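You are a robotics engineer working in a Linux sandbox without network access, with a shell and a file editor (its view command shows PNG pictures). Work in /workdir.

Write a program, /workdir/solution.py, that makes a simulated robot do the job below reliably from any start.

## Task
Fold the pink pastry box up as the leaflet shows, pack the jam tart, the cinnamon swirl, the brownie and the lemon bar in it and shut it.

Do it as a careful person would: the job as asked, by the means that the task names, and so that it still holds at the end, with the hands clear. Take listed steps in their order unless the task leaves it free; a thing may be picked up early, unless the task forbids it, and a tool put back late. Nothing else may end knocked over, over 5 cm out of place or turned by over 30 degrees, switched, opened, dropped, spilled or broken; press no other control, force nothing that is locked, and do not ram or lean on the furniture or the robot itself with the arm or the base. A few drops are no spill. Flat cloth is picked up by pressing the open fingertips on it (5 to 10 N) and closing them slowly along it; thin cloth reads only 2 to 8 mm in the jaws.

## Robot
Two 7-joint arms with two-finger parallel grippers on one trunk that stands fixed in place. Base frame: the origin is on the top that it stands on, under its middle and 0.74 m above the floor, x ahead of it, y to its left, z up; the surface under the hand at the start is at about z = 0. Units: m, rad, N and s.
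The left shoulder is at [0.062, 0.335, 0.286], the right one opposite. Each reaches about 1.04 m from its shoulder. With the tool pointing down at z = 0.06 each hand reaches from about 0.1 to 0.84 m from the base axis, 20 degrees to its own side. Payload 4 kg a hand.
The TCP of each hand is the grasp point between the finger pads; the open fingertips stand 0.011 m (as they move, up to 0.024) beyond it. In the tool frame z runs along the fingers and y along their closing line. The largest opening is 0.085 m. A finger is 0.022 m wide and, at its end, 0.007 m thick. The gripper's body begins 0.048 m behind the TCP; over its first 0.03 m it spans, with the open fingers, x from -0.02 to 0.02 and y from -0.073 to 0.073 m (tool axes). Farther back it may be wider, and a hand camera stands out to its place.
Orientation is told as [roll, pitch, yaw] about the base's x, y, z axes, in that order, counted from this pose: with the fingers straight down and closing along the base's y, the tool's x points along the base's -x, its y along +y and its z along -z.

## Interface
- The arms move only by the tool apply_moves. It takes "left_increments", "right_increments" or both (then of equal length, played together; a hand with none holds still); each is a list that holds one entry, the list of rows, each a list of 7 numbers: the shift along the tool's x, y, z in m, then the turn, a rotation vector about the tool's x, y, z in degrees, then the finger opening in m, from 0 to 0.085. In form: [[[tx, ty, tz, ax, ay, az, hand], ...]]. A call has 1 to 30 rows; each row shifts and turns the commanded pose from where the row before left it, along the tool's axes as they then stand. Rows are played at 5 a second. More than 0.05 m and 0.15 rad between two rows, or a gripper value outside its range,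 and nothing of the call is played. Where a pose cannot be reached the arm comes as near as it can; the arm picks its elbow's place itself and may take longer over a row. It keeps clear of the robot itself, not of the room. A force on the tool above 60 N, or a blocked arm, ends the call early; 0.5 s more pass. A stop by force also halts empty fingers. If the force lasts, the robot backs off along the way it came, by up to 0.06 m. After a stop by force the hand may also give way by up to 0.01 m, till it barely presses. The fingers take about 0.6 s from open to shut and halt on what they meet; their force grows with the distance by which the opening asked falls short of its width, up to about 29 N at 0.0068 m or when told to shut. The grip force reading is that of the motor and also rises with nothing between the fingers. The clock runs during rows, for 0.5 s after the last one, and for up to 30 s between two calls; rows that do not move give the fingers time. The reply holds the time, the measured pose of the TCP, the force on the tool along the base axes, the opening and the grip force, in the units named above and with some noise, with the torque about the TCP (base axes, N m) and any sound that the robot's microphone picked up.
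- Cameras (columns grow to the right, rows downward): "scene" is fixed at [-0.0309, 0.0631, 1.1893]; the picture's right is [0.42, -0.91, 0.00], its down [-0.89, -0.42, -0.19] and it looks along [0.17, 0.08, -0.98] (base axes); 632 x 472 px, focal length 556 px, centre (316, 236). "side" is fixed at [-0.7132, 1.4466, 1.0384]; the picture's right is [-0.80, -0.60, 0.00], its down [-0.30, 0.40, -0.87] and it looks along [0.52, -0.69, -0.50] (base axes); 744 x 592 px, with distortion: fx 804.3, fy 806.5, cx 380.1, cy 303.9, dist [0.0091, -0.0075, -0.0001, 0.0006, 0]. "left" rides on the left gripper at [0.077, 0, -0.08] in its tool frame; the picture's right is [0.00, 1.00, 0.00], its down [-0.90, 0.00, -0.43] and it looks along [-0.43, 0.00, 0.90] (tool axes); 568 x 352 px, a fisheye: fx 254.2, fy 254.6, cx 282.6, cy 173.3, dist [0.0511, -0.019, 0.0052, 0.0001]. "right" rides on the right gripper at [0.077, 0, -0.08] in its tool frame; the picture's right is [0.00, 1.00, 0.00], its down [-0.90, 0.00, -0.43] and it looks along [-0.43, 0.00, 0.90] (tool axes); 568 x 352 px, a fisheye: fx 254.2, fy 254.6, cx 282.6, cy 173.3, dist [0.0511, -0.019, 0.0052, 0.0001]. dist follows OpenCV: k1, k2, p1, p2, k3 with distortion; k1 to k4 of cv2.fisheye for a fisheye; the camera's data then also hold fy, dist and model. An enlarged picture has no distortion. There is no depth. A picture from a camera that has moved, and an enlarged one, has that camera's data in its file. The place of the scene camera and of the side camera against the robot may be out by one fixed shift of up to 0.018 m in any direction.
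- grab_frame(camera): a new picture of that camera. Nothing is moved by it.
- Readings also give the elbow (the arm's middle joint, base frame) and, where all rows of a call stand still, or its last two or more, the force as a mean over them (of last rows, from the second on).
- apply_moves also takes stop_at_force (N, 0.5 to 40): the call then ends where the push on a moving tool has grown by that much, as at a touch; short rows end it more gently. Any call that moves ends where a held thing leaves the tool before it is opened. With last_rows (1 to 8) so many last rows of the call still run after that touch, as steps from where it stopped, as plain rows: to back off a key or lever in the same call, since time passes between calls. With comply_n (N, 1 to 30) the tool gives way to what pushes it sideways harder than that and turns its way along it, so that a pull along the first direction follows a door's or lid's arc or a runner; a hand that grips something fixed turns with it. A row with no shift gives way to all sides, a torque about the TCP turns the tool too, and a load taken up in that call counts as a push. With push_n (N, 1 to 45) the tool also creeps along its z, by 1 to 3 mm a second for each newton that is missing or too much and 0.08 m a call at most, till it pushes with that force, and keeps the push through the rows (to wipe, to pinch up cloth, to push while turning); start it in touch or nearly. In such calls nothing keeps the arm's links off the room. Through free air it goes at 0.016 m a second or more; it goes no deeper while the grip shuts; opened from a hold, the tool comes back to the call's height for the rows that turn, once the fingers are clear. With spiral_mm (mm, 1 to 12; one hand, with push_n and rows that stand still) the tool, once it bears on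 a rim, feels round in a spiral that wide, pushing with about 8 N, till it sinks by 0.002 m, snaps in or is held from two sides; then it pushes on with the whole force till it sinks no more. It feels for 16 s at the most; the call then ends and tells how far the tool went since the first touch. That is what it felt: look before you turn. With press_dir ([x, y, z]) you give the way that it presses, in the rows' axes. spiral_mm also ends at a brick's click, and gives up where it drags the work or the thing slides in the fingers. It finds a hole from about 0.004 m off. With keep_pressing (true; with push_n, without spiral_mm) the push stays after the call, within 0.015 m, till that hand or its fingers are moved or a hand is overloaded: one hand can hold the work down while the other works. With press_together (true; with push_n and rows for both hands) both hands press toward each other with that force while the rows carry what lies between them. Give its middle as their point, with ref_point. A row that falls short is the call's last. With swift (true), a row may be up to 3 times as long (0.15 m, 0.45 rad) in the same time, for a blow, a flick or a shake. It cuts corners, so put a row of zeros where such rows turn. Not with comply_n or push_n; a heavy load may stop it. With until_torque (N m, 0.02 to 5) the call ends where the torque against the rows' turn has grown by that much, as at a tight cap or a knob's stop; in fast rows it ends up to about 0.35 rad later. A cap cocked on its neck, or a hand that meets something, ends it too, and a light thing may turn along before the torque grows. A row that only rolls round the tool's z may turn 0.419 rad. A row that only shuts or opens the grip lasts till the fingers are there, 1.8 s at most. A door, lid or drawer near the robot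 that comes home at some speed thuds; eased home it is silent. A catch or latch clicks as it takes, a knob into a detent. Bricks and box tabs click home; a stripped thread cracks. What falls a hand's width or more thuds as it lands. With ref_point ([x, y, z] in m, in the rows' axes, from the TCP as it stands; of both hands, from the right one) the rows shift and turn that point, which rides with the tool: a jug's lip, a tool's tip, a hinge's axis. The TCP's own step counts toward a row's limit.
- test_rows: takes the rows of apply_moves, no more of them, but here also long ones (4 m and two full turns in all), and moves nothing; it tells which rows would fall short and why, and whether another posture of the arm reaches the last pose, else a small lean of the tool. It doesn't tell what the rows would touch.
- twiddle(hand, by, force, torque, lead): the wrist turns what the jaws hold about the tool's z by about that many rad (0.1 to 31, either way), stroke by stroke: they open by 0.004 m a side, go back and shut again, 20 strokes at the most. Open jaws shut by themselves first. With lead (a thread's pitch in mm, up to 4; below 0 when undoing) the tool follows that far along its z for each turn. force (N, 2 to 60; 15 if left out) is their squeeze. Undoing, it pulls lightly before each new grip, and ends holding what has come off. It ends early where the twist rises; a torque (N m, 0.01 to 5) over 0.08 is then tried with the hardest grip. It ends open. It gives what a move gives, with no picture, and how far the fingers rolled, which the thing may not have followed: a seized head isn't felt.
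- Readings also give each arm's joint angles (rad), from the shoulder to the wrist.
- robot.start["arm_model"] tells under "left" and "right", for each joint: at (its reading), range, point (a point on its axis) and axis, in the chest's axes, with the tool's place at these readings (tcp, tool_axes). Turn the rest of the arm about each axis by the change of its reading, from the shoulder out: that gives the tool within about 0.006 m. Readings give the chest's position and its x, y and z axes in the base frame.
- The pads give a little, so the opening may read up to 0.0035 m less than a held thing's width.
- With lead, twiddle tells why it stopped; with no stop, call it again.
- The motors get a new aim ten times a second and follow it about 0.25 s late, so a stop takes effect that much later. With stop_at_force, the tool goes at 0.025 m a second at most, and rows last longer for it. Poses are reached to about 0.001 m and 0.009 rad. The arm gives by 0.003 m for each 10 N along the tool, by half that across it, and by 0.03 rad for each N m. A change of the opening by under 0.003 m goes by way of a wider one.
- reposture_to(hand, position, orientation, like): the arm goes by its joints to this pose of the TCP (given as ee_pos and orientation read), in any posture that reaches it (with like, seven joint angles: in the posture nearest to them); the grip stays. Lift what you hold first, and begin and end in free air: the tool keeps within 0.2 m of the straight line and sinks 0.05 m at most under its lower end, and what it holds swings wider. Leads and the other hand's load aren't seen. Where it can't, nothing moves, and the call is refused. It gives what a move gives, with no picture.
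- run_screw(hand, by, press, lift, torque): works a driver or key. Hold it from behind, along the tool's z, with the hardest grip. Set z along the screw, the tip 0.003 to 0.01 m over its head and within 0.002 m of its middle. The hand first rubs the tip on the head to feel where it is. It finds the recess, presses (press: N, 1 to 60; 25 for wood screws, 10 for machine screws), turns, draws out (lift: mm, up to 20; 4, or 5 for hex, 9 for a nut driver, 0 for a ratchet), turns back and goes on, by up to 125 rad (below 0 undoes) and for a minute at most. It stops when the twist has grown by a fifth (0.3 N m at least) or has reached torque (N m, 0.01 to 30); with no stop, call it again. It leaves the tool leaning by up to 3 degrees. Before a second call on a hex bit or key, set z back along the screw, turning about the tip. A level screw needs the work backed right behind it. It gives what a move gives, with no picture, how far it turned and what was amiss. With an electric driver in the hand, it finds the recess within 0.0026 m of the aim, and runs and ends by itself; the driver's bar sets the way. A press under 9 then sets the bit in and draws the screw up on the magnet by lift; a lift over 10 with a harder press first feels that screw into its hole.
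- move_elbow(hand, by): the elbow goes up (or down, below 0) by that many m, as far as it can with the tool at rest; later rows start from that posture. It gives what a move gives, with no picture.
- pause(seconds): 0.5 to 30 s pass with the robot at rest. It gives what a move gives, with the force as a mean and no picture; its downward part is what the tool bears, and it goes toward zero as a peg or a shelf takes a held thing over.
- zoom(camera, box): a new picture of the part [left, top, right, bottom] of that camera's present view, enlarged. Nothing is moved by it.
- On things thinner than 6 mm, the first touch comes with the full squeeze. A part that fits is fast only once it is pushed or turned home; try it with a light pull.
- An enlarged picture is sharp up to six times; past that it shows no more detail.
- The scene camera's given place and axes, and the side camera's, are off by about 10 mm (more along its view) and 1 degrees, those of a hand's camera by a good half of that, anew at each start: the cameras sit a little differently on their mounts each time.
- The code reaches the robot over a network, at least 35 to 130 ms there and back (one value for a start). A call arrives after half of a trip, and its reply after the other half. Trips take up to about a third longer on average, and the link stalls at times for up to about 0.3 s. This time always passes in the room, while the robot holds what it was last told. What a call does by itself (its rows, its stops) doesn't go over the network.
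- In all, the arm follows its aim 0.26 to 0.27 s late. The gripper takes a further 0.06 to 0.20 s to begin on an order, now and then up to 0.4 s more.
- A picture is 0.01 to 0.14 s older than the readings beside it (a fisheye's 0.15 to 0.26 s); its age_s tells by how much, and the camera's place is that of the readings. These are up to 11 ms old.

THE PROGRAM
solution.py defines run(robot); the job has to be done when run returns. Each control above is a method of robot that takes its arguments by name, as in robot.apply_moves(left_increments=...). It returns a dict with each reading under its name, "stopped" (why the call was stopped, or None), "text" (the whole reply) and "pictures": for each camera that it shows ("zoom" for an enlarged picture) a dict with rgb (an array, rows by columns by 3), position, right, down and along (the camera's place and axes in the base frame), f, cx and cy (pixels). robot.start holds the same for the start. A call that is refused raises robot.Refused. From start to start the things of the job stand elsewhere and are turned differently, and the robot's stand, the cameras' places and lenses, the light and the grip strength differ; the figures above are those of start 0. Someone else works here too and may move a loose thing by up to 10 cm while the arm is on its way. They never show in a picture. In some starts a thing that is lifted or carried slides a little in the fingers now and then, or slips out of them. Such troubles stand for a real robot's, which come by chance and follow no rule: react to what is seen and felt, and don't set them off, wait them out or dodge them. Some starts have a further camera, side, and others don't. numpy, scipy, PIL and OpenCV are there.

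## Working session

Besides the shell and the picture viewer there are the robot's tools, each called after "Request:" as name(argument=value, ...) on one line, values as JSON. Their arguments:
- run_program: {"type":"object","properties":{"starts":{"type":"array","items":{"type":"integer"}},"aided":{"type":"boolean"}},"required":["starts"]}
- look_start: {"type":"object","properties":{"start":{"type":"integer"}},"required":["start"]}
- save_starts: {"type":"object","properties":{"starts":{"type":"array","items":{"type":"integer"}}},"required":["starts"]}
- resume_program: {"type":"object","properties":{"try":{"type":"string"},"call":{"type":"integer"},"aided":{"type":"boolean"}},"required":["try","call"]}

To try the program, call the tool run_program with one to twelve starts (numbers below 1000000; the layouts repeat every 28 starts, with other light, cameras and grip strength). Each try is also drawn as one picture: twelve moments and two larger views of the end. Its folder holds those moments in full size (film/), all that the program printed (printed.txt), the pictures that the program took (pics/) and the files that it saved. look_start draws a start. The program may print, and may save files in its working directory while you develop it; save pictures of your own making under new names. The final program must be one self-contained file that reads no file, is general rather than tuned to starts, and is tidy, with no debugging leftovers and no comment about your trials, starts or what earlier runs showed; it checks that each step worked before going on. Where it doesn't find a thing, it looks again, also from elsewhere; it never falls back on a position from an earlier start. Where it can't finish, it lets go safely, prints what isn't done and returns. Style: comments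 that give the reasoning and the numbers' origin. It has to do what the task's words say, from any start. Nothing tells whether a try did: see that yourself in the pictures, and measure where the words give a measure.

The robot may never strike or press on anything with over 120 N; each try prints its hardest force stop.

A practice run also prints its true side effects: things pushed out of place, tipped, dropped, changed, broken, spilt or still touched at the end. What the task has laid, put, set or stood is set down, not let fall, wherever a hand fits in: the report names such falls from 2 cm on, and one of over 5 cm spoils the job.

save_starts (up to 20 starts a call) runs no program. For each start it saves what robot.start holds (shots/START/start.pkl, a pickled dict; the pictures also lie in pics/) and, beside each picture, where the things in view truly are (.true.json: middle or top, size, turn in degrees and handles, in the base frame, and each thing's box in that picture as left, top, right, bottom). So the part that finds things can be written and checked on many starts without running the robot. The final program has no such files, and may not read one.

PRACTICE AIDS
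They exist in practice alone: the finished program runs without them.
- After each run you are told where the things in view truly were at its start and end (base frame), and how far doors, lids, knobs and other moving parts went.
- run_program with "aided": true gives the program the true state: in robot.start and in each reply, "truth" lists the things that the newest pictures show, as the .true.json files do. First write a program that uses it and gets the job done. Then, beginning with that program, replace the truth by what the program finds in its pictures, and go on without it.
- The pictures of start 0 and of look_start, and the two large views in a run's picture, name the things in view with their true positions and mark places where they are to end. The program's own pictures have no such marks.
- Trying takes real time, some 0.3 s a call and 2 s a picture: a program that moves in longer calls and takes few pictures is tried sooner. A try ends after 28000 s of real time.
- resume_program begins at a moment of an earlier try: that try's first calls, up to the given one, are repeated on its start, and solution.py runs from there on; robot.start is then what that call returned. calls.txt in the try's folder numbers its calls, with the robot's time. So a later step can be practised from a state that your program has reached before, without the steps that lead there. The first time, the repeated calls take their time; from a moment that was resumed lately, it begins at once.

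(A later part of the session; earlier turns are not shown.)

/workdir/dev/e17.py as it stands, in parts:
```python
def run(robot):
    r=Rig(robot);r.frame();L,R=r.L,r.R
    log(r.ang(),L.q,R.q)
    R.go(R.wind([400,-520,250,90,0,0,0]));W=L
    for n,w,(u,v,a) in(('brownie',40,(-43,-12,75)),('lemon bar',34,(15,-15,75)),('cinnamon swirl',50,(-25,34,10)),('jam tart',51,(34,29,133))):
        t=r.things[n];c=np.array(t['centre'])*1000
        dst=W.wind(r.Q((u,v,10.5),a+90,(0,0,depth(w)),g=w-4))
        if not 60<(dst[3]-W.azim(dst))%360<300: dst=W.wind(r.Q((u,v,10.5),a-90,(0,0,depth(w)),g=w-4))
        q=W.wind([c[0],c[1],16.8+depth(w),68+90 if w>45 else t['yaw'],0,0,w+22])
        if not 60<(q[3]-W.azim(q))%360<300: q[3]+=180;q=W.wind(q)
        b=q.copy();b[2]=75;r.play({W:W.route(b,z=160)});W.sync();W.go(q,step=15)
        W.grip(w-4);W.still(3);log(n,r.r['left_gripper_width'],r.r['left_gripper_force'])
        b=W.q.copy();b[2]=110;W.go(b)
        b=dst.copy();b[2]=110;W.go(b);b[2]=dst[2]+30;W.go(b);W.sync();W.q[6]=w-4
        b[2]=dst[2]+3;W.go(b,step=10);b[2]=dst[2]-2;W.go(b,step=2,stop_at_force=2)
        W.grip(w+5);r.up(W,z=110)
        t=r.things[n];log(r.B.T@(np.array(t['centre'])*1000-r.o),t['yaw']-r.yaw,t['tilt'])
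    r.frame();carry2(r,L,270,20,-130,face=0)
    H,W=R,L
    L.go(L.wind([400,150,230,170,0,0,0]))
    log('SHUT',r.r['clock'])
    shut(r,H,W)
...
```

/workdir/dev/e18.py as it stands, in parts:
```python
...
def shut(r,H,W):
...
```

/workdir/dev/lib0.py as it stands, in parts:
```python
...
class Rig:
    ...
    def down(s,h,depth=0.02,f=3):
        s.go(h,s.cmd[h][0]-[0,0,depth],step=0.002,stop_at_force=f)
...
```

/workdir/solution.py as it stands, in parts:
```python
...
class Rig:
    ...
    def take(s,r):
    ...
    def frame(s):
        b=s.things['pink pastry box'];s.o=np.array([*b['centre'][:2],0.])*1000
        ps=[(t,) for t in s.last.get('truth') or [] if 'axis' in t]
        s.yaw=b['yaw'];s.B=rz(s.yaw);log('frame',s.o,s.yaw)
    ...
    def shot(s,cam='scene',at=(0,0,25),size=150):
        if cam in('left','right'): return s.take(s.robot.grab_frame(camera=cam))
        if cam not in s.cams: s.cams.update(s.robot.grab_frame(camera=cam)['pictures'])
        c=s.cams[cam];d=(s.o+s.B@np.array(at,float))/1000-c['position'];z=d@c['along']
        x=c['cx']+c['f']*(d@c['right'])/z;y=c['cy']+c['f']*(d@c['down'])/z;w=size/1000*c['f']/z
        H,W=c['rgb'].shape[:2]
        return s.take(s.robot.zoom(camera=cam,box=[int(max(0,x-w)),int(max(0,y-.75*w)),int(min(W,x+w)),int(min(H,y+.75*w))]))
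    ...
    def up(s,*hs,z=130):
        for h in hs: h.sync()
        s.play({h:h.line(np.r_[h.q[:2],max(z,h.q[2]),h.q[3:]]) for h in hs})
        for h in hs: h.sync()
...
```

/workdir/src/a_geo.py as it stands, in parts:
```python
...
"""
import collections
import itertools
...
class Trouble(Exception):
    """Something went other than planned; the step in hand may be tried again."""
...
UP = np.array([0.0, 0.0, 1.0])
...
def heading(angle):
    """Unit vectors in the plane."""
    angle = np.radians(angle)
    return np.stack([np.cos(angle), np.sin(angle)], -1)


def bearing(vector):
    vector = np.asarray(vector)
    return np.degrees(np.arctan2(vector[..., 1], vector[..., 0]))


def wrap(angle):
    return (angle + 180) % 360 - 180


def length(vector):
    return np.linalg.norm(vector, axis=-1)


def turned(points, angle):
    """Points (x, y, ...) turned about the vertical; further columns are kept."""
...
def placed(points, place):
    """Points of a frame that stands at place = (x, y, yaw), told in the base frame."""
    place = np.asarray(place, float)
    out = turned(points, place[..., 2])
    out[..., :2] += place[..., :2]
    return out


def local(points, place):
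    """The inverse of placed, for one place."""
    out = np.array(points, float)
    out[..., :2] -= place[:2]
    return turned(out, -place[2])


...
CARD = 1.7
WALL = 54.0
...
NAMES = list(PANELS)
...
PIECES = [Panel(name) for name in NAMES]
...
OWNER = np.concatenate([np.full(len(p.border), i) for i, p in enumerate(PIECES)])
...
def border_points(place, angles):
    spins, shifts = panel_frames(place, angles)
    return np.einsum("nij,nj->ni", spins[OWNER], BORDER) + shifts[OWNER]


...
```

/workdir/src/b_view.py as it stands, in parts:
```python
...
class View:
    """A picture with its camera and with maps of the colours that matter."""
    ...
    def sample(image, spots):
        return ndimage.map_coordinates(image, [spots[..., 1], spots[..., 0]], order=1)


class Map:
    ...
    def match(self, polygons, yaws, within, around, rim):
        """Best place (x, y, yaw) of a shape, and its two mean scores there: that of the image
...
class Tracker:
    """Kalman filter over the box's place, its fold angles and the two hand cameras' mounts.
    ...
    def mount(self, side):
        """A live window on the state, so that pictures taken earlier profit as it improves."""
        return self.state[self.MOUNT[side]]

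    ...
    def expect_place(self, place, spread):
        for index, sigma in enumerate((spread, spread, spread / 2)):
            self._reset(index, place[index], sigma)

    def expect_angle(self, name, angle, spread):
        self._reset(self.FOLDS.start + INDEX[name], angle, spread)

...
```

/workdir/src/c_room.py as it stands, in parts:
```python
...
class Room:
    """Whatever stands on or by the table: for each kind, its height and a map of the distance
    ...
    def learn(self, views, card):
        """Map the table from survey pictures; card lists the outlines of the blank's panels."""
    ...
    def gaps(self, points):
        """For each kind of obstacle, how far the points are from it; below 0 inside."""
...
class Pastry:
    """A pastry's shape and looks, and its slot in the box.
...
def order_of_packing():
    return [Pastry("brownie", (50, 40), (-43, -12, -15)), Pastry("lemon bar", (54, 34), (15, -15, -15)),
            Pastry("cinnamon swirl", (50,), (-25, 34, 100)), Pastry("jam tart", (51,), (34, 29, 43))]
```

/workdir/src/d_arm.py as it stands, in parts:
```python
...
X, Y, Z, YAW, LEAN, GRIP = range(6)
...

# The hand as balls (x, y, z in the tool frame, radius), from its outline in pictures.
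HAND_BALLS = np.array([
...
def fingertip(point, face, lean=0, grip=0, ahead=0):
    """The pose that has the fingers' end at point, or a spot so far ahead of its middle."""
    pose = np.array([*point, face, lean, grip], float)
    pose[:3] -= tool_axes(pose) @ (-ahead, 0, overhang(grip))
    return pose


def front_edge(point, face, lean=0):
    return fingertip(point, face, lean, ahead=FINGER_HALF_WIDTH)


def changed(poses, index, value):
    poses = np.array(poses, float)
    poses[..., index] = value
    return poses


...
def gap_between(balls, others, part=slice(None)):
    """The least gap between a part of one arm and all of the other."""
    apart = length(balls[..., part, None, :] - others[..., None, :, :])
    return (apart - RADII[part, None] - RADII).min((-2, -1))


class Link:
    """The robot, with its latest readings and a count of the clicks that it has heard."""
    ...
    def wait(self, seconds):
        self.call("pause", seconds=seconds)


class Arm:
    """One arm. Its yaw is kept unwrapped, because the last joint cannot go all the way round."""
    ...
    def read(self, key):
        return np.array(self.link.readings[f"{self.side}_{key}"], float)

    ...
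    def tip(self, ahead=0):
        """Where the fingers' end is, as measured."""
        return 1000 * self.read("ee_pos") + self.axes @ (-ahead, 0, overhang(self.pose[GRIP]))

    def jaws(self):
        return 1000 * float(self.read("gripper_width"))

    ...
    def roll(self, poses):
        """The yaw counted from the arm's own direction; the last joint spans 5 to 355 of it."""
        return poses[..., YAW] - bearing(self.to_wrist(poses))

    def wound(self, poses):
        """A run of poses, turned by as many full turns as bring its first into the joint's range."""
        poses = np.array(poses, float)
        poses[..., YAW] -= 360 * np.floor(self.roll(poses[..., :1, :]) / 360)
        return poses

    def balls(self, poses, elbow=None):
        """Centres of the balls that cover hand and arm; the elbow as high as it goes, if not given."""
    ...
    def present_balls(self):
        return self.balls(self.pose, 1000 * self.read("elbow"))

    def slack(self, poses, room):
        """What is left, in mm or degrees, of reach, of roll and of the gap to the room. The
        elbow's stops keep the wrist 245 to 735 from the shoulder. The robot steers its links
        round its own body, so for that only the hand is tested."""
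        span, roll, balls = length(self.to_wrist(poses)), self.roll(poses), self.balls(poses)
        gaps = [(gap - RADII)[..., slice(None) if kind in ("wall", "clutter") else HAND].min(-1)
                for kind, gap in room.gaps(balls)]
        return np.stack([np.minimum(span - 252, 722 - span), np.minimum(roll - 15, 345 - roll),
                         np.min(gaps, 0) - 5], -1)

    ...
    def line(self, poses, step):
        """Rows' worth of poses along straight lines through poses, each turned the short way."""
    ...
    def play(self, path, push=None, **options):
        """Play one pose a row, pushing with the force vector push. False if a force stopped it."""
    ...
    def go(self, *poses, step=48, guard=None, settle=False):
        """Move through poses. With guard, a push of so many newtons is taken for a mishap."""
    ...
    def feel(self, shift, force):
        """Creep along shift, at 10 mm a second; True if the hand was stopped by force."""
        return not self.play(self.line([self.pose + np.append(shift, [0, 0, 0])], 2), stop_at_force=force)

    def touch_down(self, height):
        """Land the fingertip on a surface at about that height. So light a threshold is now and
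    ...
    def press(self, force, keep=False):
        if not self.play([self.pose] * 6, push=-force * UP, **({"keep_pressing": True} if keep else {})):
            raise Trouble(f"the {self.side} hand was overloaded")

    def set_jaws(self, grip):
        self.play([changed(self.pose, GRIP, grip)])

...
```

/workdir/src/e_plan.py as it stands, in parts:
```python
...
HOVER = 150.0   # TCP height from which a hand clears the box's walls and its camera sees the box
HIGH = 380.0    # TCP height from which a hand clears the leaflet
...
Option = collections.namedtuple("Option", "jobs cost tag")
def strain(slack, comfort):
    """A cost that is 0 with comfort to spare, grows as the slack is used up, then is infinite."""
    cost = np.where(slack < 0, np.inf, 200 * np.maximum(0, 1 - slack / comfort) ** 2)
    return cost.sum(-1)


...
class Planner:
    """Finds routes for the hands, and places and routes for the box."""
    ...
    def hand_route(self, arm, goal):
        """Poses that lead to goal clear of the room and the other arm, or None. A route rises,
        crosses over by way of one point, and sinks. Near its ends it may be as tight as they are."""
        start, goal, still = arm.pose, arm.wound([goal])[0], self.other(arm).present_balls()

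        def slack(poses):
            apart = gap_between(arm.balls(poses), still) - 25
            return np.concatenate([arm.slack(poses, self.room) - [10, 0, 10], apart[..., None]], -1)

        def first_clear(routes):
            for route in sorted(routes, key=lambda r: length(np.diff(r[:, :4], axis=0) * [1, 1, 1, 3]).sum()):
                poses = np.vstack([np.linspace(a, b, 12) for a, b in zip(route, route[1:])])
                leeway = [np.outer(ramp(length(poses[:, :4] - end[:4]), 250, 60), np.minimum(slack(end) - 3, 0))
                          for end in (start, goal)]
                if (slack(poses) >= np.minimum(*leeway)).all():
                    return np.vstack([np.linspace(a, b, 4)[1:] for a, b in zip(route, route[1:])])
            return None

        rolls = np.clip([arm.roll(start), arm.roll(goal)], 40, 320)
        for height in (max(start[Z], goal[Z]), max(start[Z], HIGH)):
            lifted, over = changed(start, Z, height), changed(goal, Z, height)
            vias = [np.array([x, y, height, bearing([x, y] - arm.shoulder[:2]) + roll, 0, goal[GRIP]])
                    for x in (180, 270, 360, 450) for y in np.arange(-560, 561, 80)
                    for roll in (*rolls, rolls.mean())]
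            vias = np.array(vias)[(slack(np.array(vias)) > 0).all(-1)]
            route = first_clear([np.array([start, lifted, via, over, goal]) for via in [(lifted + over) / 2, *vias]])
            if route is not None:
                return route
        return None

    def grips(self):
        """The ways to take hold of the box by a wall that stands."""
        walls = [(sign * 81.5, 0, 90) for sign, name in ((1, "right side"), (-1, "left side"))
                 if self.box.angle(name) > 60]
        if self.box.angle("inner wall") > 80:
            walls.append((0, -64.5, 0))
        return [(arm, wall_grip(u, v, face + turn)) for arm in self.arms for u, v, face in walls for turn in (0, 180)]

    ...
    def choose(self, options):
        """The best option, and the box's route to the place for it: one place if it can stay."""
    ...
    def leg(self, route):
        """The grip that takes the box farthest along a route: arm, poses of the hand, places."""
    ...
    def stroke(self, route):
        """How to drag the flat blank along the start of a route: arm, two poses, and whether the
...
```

```bash
cd /workdir; cat > src/f_folds.py <<'E'


# ---------------------------------------------------------------------------- the folds

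def peak_for(rest):
    """Card springs back: bent to an angle for some seconds, it rests at 0.65 of it less 8.5."""
    return (rest + 8.5) / 0.65


class Fold:
    """A job for two hands, told in the box frame. The holder's fingertip pins the box at hold,
    in line with the worker's push, or the blank would spin. Each of paths is one way for the
    worker. result has the angles to expect; the first is checked against least."""

    HOLD_FORCE = 15   # with friction of 0.4 to 0.5 on both faces, this bears the worker's 5 N twice over

    def __init__(self, hold, paths, result, least):
        self.hold, self.paths, self.result, self.least = np.array(hold), paths, result, least
        self.panel = next(iter(result))

    def options(self, arms):
        # The planner needs only a few poses of a path.
        return [Option([(holder, self.hold.reshape(-1, 6)),
                        (worker, path[np.linspace(0, len(path) - 1, 7).round().astype(int)])], 0, (self, path))
                for holder, worker in itertools.permutations(arms) for path in self.paths]

    def done(self, job):
        return job.box.angle(self.panel) >= self.least

    def try_harder(self, box):
        """Called when the fold has fallen short of least."""


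class PushUp(Fold):
    """Lift a flat panel's edge by friction, then push the panel up and over with the shut fingers."""

    def __init__(self, hold, hinge, out, radius, result, least, dwell=8):
        self.hinge, self.out, self.radius, self.dwell = np.array(hinge, float), out, radius, dwell
        super().__init__(hold, [], result, least)
        self.plan(peak_for(result[self.panel]))

    def at(self, away, height):
        return front_edge((*(self.hinge + away * heading(self.out)), height), self.out + 180)

    def plan(self, peak):
        self.peak, r = min(peak, 165), self.radius
        arc = [self.at(*(0.74 * r * heading(a) + (0, CARD / 2) + CARD / 2 * heading(a - 90)))
               for a in np.linspace(50, self.peak, 9)]
        self.forth = [self.at(r + 7, 5), self.at(0.87 * r, 5), self.at(0.66 * r, 0.33 * r), *arc]
        self.back = [*arc[-2:2:-1], self.at(r + 7, 0.7 * r)]
        self.paths = [np.array(self.forth + self.back)]

    def try_harder(self, box):
        if box.angle(self.panel) > 0.7 * self.least:
            self.plan(self.peak + (self.result[self.panel] - box.angle(self.panel)) / 0.65)

    def lying(self, box):
        # From 15 degrees on, the edge slides up the finger's face by itself.
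        return box.angle(self.panel) < 15

    def lift_edge(self, job, worker):
        """Stand beside the edge, press on it with 5 N and take it along an arc to 55 degrees,
        from where it springs back to about 25."""
        out = np.append(heading(self.out + job.box.place[2]), 0)
        worker.touch_down(0)
        edge = job.in_base(self.at(self.radius, 0))
        for _ in range(3):
            beyond = (worker.pose - edge)[:3] @ out
            if not worker.feel(-out * (beyond + 9), 5):
                raise Trouble(f"the edge of the {self.panel} is not where it was seen")
            if (worker.pose - edge)[:3] @ out < 3:
                break
        worker.play([worker.pose] * 3, push=-5 * out)
        for first, last in ((0, 15), (15, 35), (35, 55)):
            # Rows of 1.6 mm let the push keep up. The first push is level, lest it lift off.
            job.swing(worker, out, self.radius, first, last, -5, 1.6, (first + last) / 2 if first else 0)
        job.move(worker, [self.at(self.forth_start(), 0.85 * self.radius)], step=15, settle=True)

    def forth_start(self):
        return self.radius + 7

    def perform(self, job, holder, worker, path):
        job.descend(worker, path[0])
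        if self.lying(job.box):
            self.lift_edge(job, worker)
            job.move(worker, path[:1], step=15)
        job.move(worker, self.forth[1:], step=8, guard=14)
        job.link.wait(self.dwell)
        job.move(worker, self.back, step=15)


class RaiseFront(PushUp):
    """The front wall is three panels in a row, which all bend as their far edge is pushed up.
    The path brings the wall to 73 and its top to 62 degrees; both spring back to about 37."""

    def __init__(self):
        super().__init__(fingertip((0, 48, CARD), -90, 12), (0, -124), -90, 55,
                         {"front wall": 38, "wall top": 36, "inner wall": 5}, 25, dwell=10)

    def plan(self, peak):
        way = [(-186, 5), (-170, 6), (-155, 30), (-135, 52), (-110, 66), (-85, 74), (-60, 78), (-45, 75)]
        self.peak, self.forth = peak, [front_edge((0, v, z), 90) for v, z in way]
        self.back = [front_edge((0, v, 78), 90) for v in (-80, -150)]
        self.paths = [np.array(self.forth + self.back)]

    def lying(self, box):
        return box.angle("front wall") + box.angle("wall top") < 15


class RollFront(Fold):
    """Open fingers straddle the raised front: the outer one stands the wall up, the inner one
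    takes the inner wall over the ears and down, and shutting them presses it home. A push on
    the wall's top then drives its two tabs into their slots."""

    # v of the inner and of the outer finger, and the height of their ends
    WAY = [(-135, -195, 65), (-92, -152, 76), (-52, -112, 77), (-36, -100, 68), (-34, -98, 52), (-34, -98, 44),
           (-34, -70, 44), (-36, -69, 28), (-42, -69, 16), (-54, -69, 14), (-60, -68, 14), (-64, -64, 14)]

    def __init__(self):
        paths = [np.array([fingertip((0, (inner + outer) / 2, z), face, grip=inner - outer)
                           for inner, outer, z in self.WAY]) for face in (0, 180)]
        result = {"inner wall": 91, "wall top": 89, "front wall": 90, "right side": 90, "left side": 90,
                  "right front ear": 90, "left front ear": 90}
        super().__init__(fingertip((0, 48, CARD), -90, 12), paths, result, 80)
        self.locked = False

    def perform(self, job, holder, worker, path):
        clicks = job.link.clicks
        job.descend(worker, path[0])
        for pose in path[1:]:
            job.move(worker, [pose], step=6, guard=25)
        worker.set_jaws(40)
        top = fingertip((0, -64.5, WALL + 14), path[0, YAW])
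        job.move(worker, [changed(top, GRIP, 40)], settle=True)
        worker.set_jaws(0)
        worker.feel(-16 * UP, 3)
        worker.press(15)
        self.locked = job.link.clicks > clicks or abs(worker.tip()[2] - WALL - CARD) < 1

    def done(self, job):
        return self.locked and super().done(job)


class FoldEar(Fold):
    """Sweep an ear round its upright crease, the hand turning with it. sign is +1 on the right,
    end +1 at the back. At the front the side is not locked yet and would give way to a high
    push, so there the hand leans back and touches with its very tip, low down."""

    def __init__(self, sign, end):
        self.sign, self.end = sign, end
        hold = (fingertip((-35 * sign, 50, CARD), -90 + 45 * sign) if end < 0
                else fingertip((-35 * sign, -38, CARD), 90))
        name = f"{'right' if sign > 0 else 'left'} {'back' if end > 0 else 'front'} ear"
        super().__init__(hold, [], {name: 86}, 76)
        self.plan(peak_for(86))

    def at(self, angle, outside=0):
        sense = self.sign * self.end
        along = 90 * self.end + sense * angle
        spot = (81 * self.sign, 64.5 * self.end) + 38 * heading(along) - (1 + outside) * heading(along + 90 * sense)
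        height, lean = (12, 12) if self.end < 0 else (25, 0)
        return front_edge((*spot, height), along + 90 * sense, lean)

    def plan(self, peak):
        self.peak = min(peak, 155)
        self.paths = [np.array([self.at(0, 22)] + [self.at(a) for a in np.linspace(0, self.peak, 21)])]

    def try_harder(self, box):
        if box.angle(self.panel) > 0.7 * self.least:
            self.plan(self.peak + 8)

    def perform(self, job, holder, worker, path):
        job.descend(worker, path[0])
        job.move(worker, path[1:], step=6, guard=16)
        job.link.wait(8)
        job.move(worker, path[-2:7:-1], step=15)


class RaiseBack(Fold):
    """Take the raised flap between the fingers and swing lid and back wall up as one, pulling
    3 N outward so that the crease between them stays straight. That crease must stay stiff
    until the end, or the lid folds instead of lifting the wall. The lid is then laid back, for
    its wings are folded lying and the box is packed from above."""

    RADIUS = 181   # from the back crease to the flap's

    def __init__(self):
        arc = [(67, 44) + self.RADIUS * heading(a) for a in (30, 60, 90)]
        way = [(260, 24, 60), (256, 30, 40), (249, 42, 12), (248.5, 44, 0)] + [(v, z, 0) for v, z in arc]
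        paths = [np.array([(0, v, z, face, 0, grip) for v, z, grip in way], float) for face in (0, 180)]
        super().__init__(fingertip((-20, -32, CARD), 70), paths, {"back wall": 14, "flap": 40}, 0)
        self.swung = False

    def perform(self, job, holder, worker, path):
        job.descend(worker, path[0])
        job.move(worker, path[1:4], step=3)
        worker.set_jaws(0)
        if not 0.9 < worker.jaws() < 5:
            raise Trouble("the flap is not between the fingers")
        out = np.append(heading(90 + job.box.place[2]), 0)
        for first in range(0, 90, 15):
            job.swing(worker, out, self.RADIUS, first, first + 15, 3, 8, first + 7.5)
        job.link.wait(3)
        self.swung = worker.jaws() > 0.9
        for first in range(90, 0, -15):
            job.swing(worker, out, self.RADIUS, first, first - 15, 3, 8, first - 7.5)
        worker.set_jaws(40)

    def done(self, job):
        return self.swung


class Shut(Fold):
    """The worker gets behind the lid and swings it up and over, while the holder stands on the
    front wall. The holder then bends the flap in past that wall, and the lid is pressed home.
    The flap, sprung outward, keeps it shut by rubbing on the wall."""

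    HOLD_FORCE = 12
    # Angles of back wall and lid, how far below the lid's end the finger is, and its lean.
    RISE = [(16, 4, 38, 15), (24, 6, 32, 15), (35, 8, 26, 15), (48, 10, 22, 15), (62, 10, 24, 15),
            (76, 10, 30, 15), (88, 10, 37, 14)]

    def __init__(self):
        rise = [(67, 0) + WALL * heading(wall) + 127 * heading(wall + lid) - below * heading(90 - lean)
                for wall, lid, below, lean in self.RISE]
        self.rise = [front_edge((0, 268, 12), -90, 12), front_edge((0, 244, 12), -90, 15)]
        self.rise += [front_edge((0, *spot), -90, way[3]) for spot, way in zip(rise, self.RISE)]
        path = np.array(self.rise + [self.on_lid(45, 90), self.on_lid(62, 50), self.on_lid(95, 60)])
        hold = [self.at_front(-62, WALL + CARD)] * 5 + [self.at_front(-105, 66)] * 2
        super().__init__(hold, [path], {"lid": 92, "back wall": 88, "flap": 87}, 85)

    @staticmethod
    def at_front(v, z):
        return front_edge((0, v, z), 90, 12)

    @staticmethod
    def on_lid(angle, radius):
        spot = (67, WALL + 1.5) + radius * heading(90 + angle) + CARD / 2 * heading(angle)
        return front_edge((0, *spot), -90, 14)

    def perform(self, job, holder, worker, path):
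        job.descend(worker, path[0])
        job.move(worker, path[1:2], step=5)
        job.move(worker, self.rise[2:], step=8, guard=16)
        job.move(worker, [self.on_lid(a, 90) for a in (15, 30, 38)], step=4, guard=16)
        job.move(holder, [self.at_front(-64, 62), self.at_front(-105, 66)], settle=True)
        job.move(worker, [self.on_lid(*spot) for spot in ((45, 90), (52, 85), (58, 70), (62, 50))], step=4)
        job.move(holder, [self.at_front(*spot) for spot in ((-85, 66), (-75, 62), (-65, 59), (-57, 58))], step=3)
        job.move(worker, [self.on_lid(a, 50) for a in range(66, 83, 4)], step=2)
        job.move(holder, [self.at_front(-75, 62), self.at_front(-105, 80)])
        job.move(worker, [self.on_lid(86, 60)], step=3)
        worker.play(worker.line([job.in_base(self.on_lid(95, 60))], 2), stop_at_force=8)
        job.link.wait(4)


def leaflet_steps():
    """The leaflet's steps 2 to 8, each a set of folds that may be done in any order."""
    def side(sign, name):
        result = {f"{name} side": 87, f"{name} front ear": -4, f"{name} back ear": -4}
        return PushUp(fingertip((-55 * sign, 8, CARD), 90 - 90 * sign), (81 * sign, 0), 90 - 90 * sign, 54, result, 78)

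    def wing(sign, name):
        hold = fingertip((-53 * sign, 185, CARD), 90 - 90 * sign)
        return PushUp(hold, (77.6 * sign, 200), 90 - 90 * sign, 45.4, {f"{name} wing": 90}, 83)

    hands = ((1, "right"), (-1, "left"))
    # The flap is first bent just enough to serve as a handle. Later it is left short of square,
    # since its spring is what holds the lid shut.
    handle = PushUp(fingertip((0, 160, CARD), 90, 8), (0, 248), 90, 46, {"flap": 45}, 30, dwell=3)
    flap = PushUp(fingertip((0, 140, CARD), 90, 14), (0, 248), 90, 46, {"flap": 68}, 61)
    return [("put up the sides", [side(*hand) for hand in hands]),
            ("fold in the front ears", [FoldEar(sign, -1) for sign, _ in hands]),
            ("raise the front wall", [RaiseFront()]),
            ("lock the inner wall", [RollFront()]),
            ("fold in the back ears", [FoldEar(sign, 1) for sign, _ in hands]),
            ("get hold of the lid", [handle]),
            ("raise the back wall", [RaiseBack()]),
            ("fold the lid's wings", [wing(*hand) for hand in hands]),
            ("fold the lid's flap", [flap])]
E
cat > src/g_job.py <<'E'


# ---------------------------------------------------------------------------- the job

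class Job:
    TRIES = 4
    # Overlapping views of the table in the arms' reach, from opposed yaws so that they also
    # calibrate the cameras. The first two draw the hands back from the wall, not yet mapped.
    SURVEY = [("right", 280, -330, 70), ("left", 260, 110, 10), ("right", 400, -230, 180),
              ("right", 280, -420, 290), ("left", 400, 100, 180), ("left", 300, 150, 270)]

    def __init__(self, robot):
        self.link = Link(robot)
        self.arms = [Arm(self.link, side) for side in SHOULDERS]
        self.room, self.box = Room(), Tracker()
        self.planner = Planner(self.room, self.box, self.arms)
        self.pastries = order_of_packing()

    # -- moving the hands

    def in_base(self, poses):
        return in_base(poses, self.box.place)

    def move(self, arm, poses, **how):
        arm.go(*self.in_base(poses), **how)

    def hover_height(self):
        return max(HOVER, border_points(self.box.place, self.box.angles)[:, 2].max() + 60)

    def hover(self, pose):
        """The pose, in the base frame, above a pose of the box frame."""
        return changed(self.in_base(pose), Z, self.hover_height())

    def descend(self, arm, pose):
        """Come down on a pose of the box frame, feeling the way from where the walls end."""
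        pose = self.in_base(pose)
        arm.go(changed(pose, Z, max(pose[Z] + 15, 95)), settle=True)
        arm.go(pose, step=5, guard=10)

    def swing(self, arm, out, radius, first, last, force, step, force_angle):
        """Go on along an arc whose radius has risen from out by first degrees, pushing along it."""
        def spoke(angle):
            return np.array([out, UP]).T @ heading(angle)

        angles = np.linspace(first, last, int(np.radians(abs(last - first)) * radius / step) + 2)
        path = [arm.pose + np.append(radius * (spoke(a) - spoke(first)), np.zeros(3)) for a in angles[1:]]
        if not arm.play(path, push=force * spoke(force_angle)):
            raise Trouble(f"the {arm.side} hand was stopped on its arc")

    def travel(self, arm, goal, make_room=True):
        other = self.planner.other(arm)
        crowded = make_room and gap_between(arm.balls(goal), other.present_balls()) < 25
        route = None if crowded else self.planner.hand_route(arm, goal)
        if route is None and make_room:
            self.park(other)
            route = self.planner.hand_route(arm, goal)
        if route is None:
            raise Trouble(f"the {arm.side} hand has no clear way")
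        arm.go(*route, settle=True)

    def park(self, arm):
        """Put a hand up and out to its own side, where the other arm never needs to be."""
        aside = np.array([240, 120 * np.sign(arm.shoulder[1])])
        yaw = bearing(aside) + np.clip(arm.roll(arm.pose), 60, 300)
        self.travel(arm, np.array([*(arm.shoulder[:2] + aside), HIGH, yaw, 0, arm.pose[GRIP]]), make_room=False)

    def let_go(self):
        """Get both hands off the box, whatever they were doing."""
        for arm in self.arms:
            with contextlib.suppress(Trouble):
                if arm.jaws() > 0.9 and arm.read("gripper_force") > 3:
                    arm.set_jaws(min(85, arm.jaws() + 12))
                arm.rise(self.hover_height())

    # -- looking

    def view(self, arm):
        return View(self.link.call("grab_frame", camera=arm.side)["pictures"][arm.side], self.box.mount(arm.side))

    def survey(self):
        """Map the table, and find the blank, the slate and the pastries."""
        for arm in self.arms:
            arm.rise(Room.CLUTTER_HEIGHT + 50)
        views = []
        for side, x, y, yaw in self.SURVEY:
            arm = self.arms[list(SHOULDERS).index(side)]
            self.travel(arm, np.array([x, y, HIGH, yaw, 0, 0.0]))
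            views.append((self.view(arm), side))
        self.find_box(views, Room.GRID, np.arange(-180, 180, 4))
        pictures = [view for view, _ in views]
        self.room.learn(pictures, [placed(piece.corners, self.box.place) for piece in PIECES])
        for pastry in self.pastries:
            pastry.locate(pictures, self.room.slate, 100, SLATE_TOP, cell=2)

    def find_box(self, views, grid, yaws):
        """Seek the box's outline anywhere on grid, then fit it closely."""
        pink = wood = 0
        for view, _ in views:
            spots = grid.spots(view, CARD)
            pink, wood = pink + view.sample(view.pink, spots), wood + view.sample(view.wood, spots)
        evidence = (pink - wood) / (pink + wood + 0.3)
        outline = border_points((0, 0, 0), self.box.angles)
        place, within, _ = grid.match([outline[OWNER == i] for i in range(len(NAMES))], yaws, evidence, -evidence, 25)
        self.box.expect_place(place, 8)
        if within < 0.3 or not any([self.box.fit(view, side, (9, 6, 4, 2.5, 2)) for view, side in views]):
            raise Trouble("the box is not in sight")

    def look(self, arm, fold=None):
        """Measure the box again with an arm's camera."""
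        view = self.view(arm)
        self.box.fit(view, arm.side)
        return view

    # -- moving the box

    def drag(self, route):
        arm, (start, end), pinned = self.planner.stroke(route)
        self.travel(arm, changed(start, Z, HOVER))
        arm.go(start + np.append(12 * UP, np.zeros(3)), settle=True)
        arm.touch_down(CARD)
        # The finger grips the card a little better than the table does, by about 0.15 of the
        # push. Under the slate that margin has to be 3 N.
        force = 24 if pinned else 12
        arm.press(force, keep=True)
        shift = changed(end - start, Z, 0)
        arm.play(arm.line([arm.pose + shift], 4 if pinned else 8), push=-force * UP)
        arm.rise(HOVER + 50)
        self.box.expect_place(self.box.place + np.append(0.8 * shift[:2], 0), 12)
        self.look(arm)

    def carry(self, route):
        arm, grip, places = self.planner.leg(route)
        other = self.planner.other(arm)
        if gap_between(arm.balls(in_base(grip, places)), other.present_balls()).min() < 40:
            self.park(other)
        self.travel(arm, self.hover(grip))
        self.look(arm)
        if length((self.box.place - places[0])[:2]) > 10:
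            return
        self.descend(arm, grip)
        arm.set_jaws(0)
        if not 0.9 < arm.jaws() < 9:
            raise Trouble("no wall is between the fingers")
        places = np.vstack([places[:1], (places[:-2] + places[1:-1] + places[2:]) / 3, places[-1:]])
        arm.go(*in_base(changed(grip, GRIP, 0), places[1:]), step=20, settle=True)
        arm.set_jaws(grip[GRIP])
        arm.rise(self.hover_height())
        self.box.expect_place(places[-1], 3)
        self.look(arm)

    def bring_box(self, options):
        """Slide the box to a place where one of the options can be done, and return that one."""
        for _ in range(14):
            option, route = self.planner.choose(options)
            if len(route) == 1:
                return option
            (self.carry if self.planner.grips() else self.drag)(route)
        raise Trouble("the box does not follow the hand")

    # -- the steps

    def fold(self, folds):
        """Do one of the folds, and take it off the list if it has come out well."""
        option = self.bring_box([option for fold in folds for option in fold.options(self.arms)])
        (holder, (hold, *_)), (worker, _) = option.jobs
        fold, path = option.tag
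        planned = self.box.place
        self.travel(holder, self.hover(hold))
        if gap_between(worker.balls(self.hover(path[0])), holder.present_balls()) < 0:
            raise Trouble("the hands are in each other's way")
        self.travel(worker, self.hover(path[0]), make_room=False)
        self.look(worker)
        if length((self.box.place - planned)[:2]) > 12:
            raise Trouble("the box has been moved")
        self.descend(holder, hold + np.append(5 * UP, np.zeros(3)))
        holder.press(fold.HOLD_FORCE, keep=True)
        if abs(holder.pose[Z] - hold[Z]) > 3:
            raise Trouble("the holder has not landed where it should")
        # The push can drag the box along by 2 or 3 mm.
        self.box.expect_place(self.box.place, 2)
        self.look(worker)
        fold.perform(self, holder, worker, path)
        for name, angle in fold.result.items():
            self.box.expect_angle(name, angle, 5)
        for arm in (worker, holder):
            arm.rise(self.hover_height())
        self.box.expect_place(self.box.place, 3)
        self.look(worker, fold)
        if not fold.done(self):
            fold.try_harder(self.box)
            raise Trouble(f"the {fold.panel} stands at only {self.box.angle(fold.panel):.0f} degrees")
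        folds.remove(fold)

    def grasps(self, pastry):
        """The best grasp for each arm and lean, each with the pose that sets the pastry down. A
        hand must lean to reach what lies close to its shoulder, and keeps that lean throughout."""
        faces = np.arange(0, 360, 20) if pastry.round else pastry.place[2] + np.array([0, 180])
        for arm, lean in itertools.product(self.arms, (0, 7, -7, 14, -14)):
            # The fingers' ends stop at half the pastry's height.
            takes = np.array([fingertip((*pastry.place[:2], pastry.foot + 9), face, lean, pastry.width) for face in faces])
            slack = arm.slack(arm.wound(takes[:, None]), self.room, over_slate=True)[:, 0]
            costs = strain(slack, self.planner.COMFORT) + 3 * abs(lean)
            for turn in ((0, 180) if lean == 0 else (0,) if lean > 0 else (180,)):
                put = fingertip((*pastry.slot[:2], CARD + 9), pastry.slot[2] + turn, lean, pastry.width)
                if np.isfinite(costs.min()):
                    yield Option([(arm, put[None])], costs.min(), takes[costs.argmin()])

    def pack(self, pastries):
        """Put the first of the pastries in its slot, and take it off the list."""
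        pastry = pastries[0]
        option = self.bring_box(list(self.grasps(pastry)))
        ((arm, (put,)),), take = option.jobs, option.tag
        wide, tight, loose = pastry.width + 22, pastry.width - 4, pastry.width + 5
        self.travel(arm, changed(changed(take, Z, self.hover_height()), GRIP, wide))
        planned = pastry.place
        if not pastry.locate([self.view(arm)], planned, 25, pastry.foot):
            raise Trouble(f"the {pastry.name} is not where it was")
        take[:2] += (pastry.place - planned)[:2]
        if not pastry.round:
            take[YAW] += wrap(2 * (pastry.place - planned)[2]) / 2
        take[GRIP] = wide
        arm.go(take + np.append(25 * UP, np.zeros(3)), settle=True)
        arm.go(take, step=5, guard=8)
        # Asking for 4 mm less than its width squeezes it with 6 to 11 N.
        arm.set_jaws(tight)
        arm.go(arm.pose, settle=True)
        if abs(arm.jaws() - pastry.width) > 3:
            raise Trouble(f"the {pastry.name} is not between the fingers")
        put[GRIP] = tight
        arm.rise(self.hover_height())
        self.travel(arm, self.hover(put))
        self.look(arm)
        self.descend(arm, put + np.append(4 * UP, np.zeros(3)))
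        arm.feel(-6 * UP, 2)
        arm.set_jaws(loose)
        arm.rise(self.hover_height())
        self.box.expect_place(self.box.place, 2)
        self.look(arm)
        pastries.remove(pastry)

    def attempt(self, what, step, items):
        """Call step until it has worked off all the items, each within so many tries."""
        self.planner.failed.clear()
        failures = 0
        while items:
            try:
                step(items)
                failures = 0
            except Trouble as trouble:
                failures += 1
                print(f"While trying to {what}: {trouble}.")
                self.let_go()
                if failures == self.TRIES:
                    raise GiveUp from trouble
                self.planner.failed.append(self.box.place)

    def run(self):
        steps = [(what, self.fold, folds) for what, folds in leaflet_steps()]
        steps += [("pack the pastries", self.pack, list(self.pastries)), ("shut the lid", self.fold, [Shut()])]
        try:
            self.survey()
            while steps:
                self.attempt(*steps[0])
                steps.pop(0)
            print("The box is folded, packed and shut.")
        except (GiveUp, Trouble):
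            print("Not done: " + "; ".join(step[0] for step in steps) + ".")
        self.let_go()


def run(robot):
    Job(robot).run()
E
sed -i 's/^import collections/import collections\nimport contextlib/' src/a_geo.py
python3 - <<'E'
s=open('/workdir/src/d_arm.py').read()
s=s.replace("def slack(self, poses, room):","def slack(self, poses, room, over_slate=False):").replace("for kind, gap in room.gaps(balls)]","for kind, gap in room.gaps(balls) if not (over_slate and kind == \"slate\")]")
open('/workdir/src/d_arm.py','w').write(s)
s=open('/workdir/src/e_plan.py').read()
s=s.replace('''                    return np.vstack([np.linspace(a, b, 4)[1:] for a, b in zip(route, route[1:])])''','''                    return route''')
s=s.replace('''                    return route
            return None
''','''                    # No stretch may turn by half a turn, or the hand would take it the other way.
                    return np.vstack([np.linspace(a, b, 2 + int(abs(b - a)[YAW] / 150))[1:]
                                      for a, b in zip(route, route[1:])])
            return None
''')
open('/workdir/src/e_plan.py','w').write(s)
E
cat > dev/hooks.py <<'E'


# ============================ development hooks (never part of the final program)
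import pickle as _pk, time as _tm, traceback as _tb, os as _os
np.set_printoptions(precision=1, suppress=True, linewidth=220)
_LOG = open("log.txt", "w")
_T0 = _tm.time()
TRUTH = {}
FRESH = set()
_S = {"clock": 0, "n": 0}
_SHORT = dict(zip(NAMES, "b Rs Ls Rfe Lfe F T I Rbe Lbe B L Rw Lw Fl".split()))
_TN = {"right wing": "right lid wing", "left wing": "left lid wing", "flap": "lid flap"}
USE_TRUTH = globals().get("USE_TRUTH", False)
STOP_AFTER = globals().get("STOP_AFTER")


def log(*a):
    print(f"[{_S['clock']:.0f} #{_S['n']}]", *a, file=_LOG, flush=True)


def print_(*a, _p=print):
    log("PRINT", *a)
    _p(*a)


def _take(r):
    _S["clock"] = r.get("clock", _S["clock"])
    if r.get("truth"):
        FRESH.clear()
    for t in r.get("truth") or []:
        TRUTH[t["name"]] = t
        FRESH.add(t["name"])


def true_state():
    b = TRUTH.get("pink pastry box")
    if not b:
        return None
    ang = [b["tilt"]] + [TRUTH.get("pink pastry box " + _TN.get(n, n), {}).get("now", 0) for n in NAMES[1:]]
    return np.array([b["centre"][0] * 1000, b["centre"][1] * 1000, b["yaw"]]), np.array(ang, float)


def angs(a, skip=(0, 90)):
    return " ".join(f"{_SHORT[n]}={x:.0f}" for n, x in zip(NAMES, a) if min(abs(x - s) for s in skip) > 1.6)


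_call = Link.call


def call(self, control, **kw):
    r = _call(self, control, **kw)
    _S["n"] += 1
    _take(r)
    for l in r.get("text", "").split("\n"):
        if any(w in l for w in ("out of reach", "passed its limit", "blocked", "left the", "slip", "heard")) and not l.startswith("truth"):
            log("   TXT", l[:230])
    return r


Link.call = call
_view = Job.view
RECORDS = open("records.pkl", "wb")


def view(self, arm):
    v = _view(self, arm)
    p = dict(v.picture)
    p["rgb"] = cv2.imencode(".png", np.asarray(p["rgb"]))[1]
    _pk.dump(dict(picture=p, side=arm.side, state=self.box.state.copy(), cover=self.box.cover.copy(), truth=true_state(),
                  things={k: TRUTH[k] for k in TRUTH if "pink" not in k}, n=_S["n"], tag=_S.get("tag"), pose=arm.pose.copy(),
                  caller=[f.name for f in _tb.extract_stack()[-6:-1]]), RECORDS)
    RECORDS.flush()
    return v


Job.view = view
_look = Job.look


def look(self, arm, *a, **k):
    v = _look(self, arm, *a, **k)
    t = true_state()
    if t is None:
        log("  look", arm.side[0], self.box.place, angs(self.box.angles))
        return v
    e = self.box.place - t[0]
    e[2] = wrap(e[2])
    e[:2] = turned(e[:2], -t[0][2])
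    d = self.box.angles - t[1]
    log("  look", arm.side[0], "err", e, "|", angs(t[1]), "| off", " ".join(f"{_SHORT[n]}{x:+.0f}" for n, x in zip(NAMES, d) if abs(x) > 3))
    if USE_TRUTH:
        if length(e[:2]) > USE_TRUTH and t[1][0] < 2:
            self.box.expect_place(t[0], 1)
        for n, x in zip(NAMES[1:], t[1][1:]):
            self.box.expect_angle(n, x, 2)
    return v


Job.look = look


def _wrap_log(cls, name, show):
    old = getattr(cls, name)

    def new(self, *a, **k):
        t = _tm.process_time()
        r = old(self, *a, **k)
        log(show(self, a, r), f"({_tm.process_time() - t:.1f}s)")
        return r
    setattr(cls, name, new)


def _opt(self, a, r):
    o, route = r
    tag = o.tag[0].panel if isinstance(o.tag, tuple) else f"take {o.tag}"
    _S["tag"] = tag
    return f"choose {tag} {[j[0].side[0] for j in o.jobs]} {route[0]} -> {route[-1] if len(route) > 1 else 'stay'}"


_wrap_log(Planner, "choose", _opt)
_wrap_log(Planner, "leg", lambda s, a, r: f" leg {r[0].side[0]} {r[1][[0, 1, 3]]} {len(r[2])}/{len(a[0])}")
_wrap_log(Job, "survey", lambda s, a, r: f"survey {s.box.place} slate {s.room.slate} {[p.place for p in s.pastries]}")
_locate = Pastry.locate


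def locate(self, *a, **k):
    r = _locate(self, *a, **k)
    t = TRUTH.get(self.name)
    if t:
        tp = np.array([t["centre"][0] * 1000, t["centre"][1] * 1000, t["yaw"]])
        e = None if self.place is None else np.append((self.place - tp)[:2], 0 if self.round else wrap(2 * (self.place - tp)[2]) / 2)
        log("  locate", self.name, r, "err", e, "true", tp, t["centre"][2], t["tilt"])
        if USE_TRUTH and (not r or length(e[:2]) > 4 or abs(e[2]) > 8):
            self.place, r = tp, True
    else:
        log("  locate", self.name, r, self.place)
    return r


Pastry.locate = locate
_attempt = Job.attempt


def attempt(self, what, *a):
    log("==", what, f"real {_tm.time() - _T0:.0f}")
    _attempt(self, what, *a)
    if STOP_AFTER and STOP_AFTER in what:
        raise GiveUp


Job.attempt = attempt
print = print_


def run(robot):
    _take(robot.start)
    try:
        job = Job(robot)
        job.run()
    except Exception:
        log(_tb.format_exc())
        raise
    log("END", f"real {_tm.time() - _T0:.0f}")
    t = true_state()
    if t:
        log(angs(t[1]), {p.name: (local(np.array(TRUTH[p.name]["centre"]) * 1000, t[0]).round().tolist(), TRUTH[p.name]["tilt"]) for p in job.pastries})
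E
cat > dev/build.sh <<'E'
#!/bin/bash
# build.sh final | build.sh "PYTHON SETTINGS"
cd /workdir
if [ "$1" = final ]; then cat src/?_*.py > solution.py; else (cat src/?_*.py; echo; echo "$1"; cat dev/hooks.py; [ -n "$2" ] && cat $2) > solution.py; fi
python3 -m py_compile solution.py && wc -l solution.py
E
chmod +x dev/build.sh; dev/build.sh "USE_TRUTH=2.5"
```

```text
1678 solution.py
```

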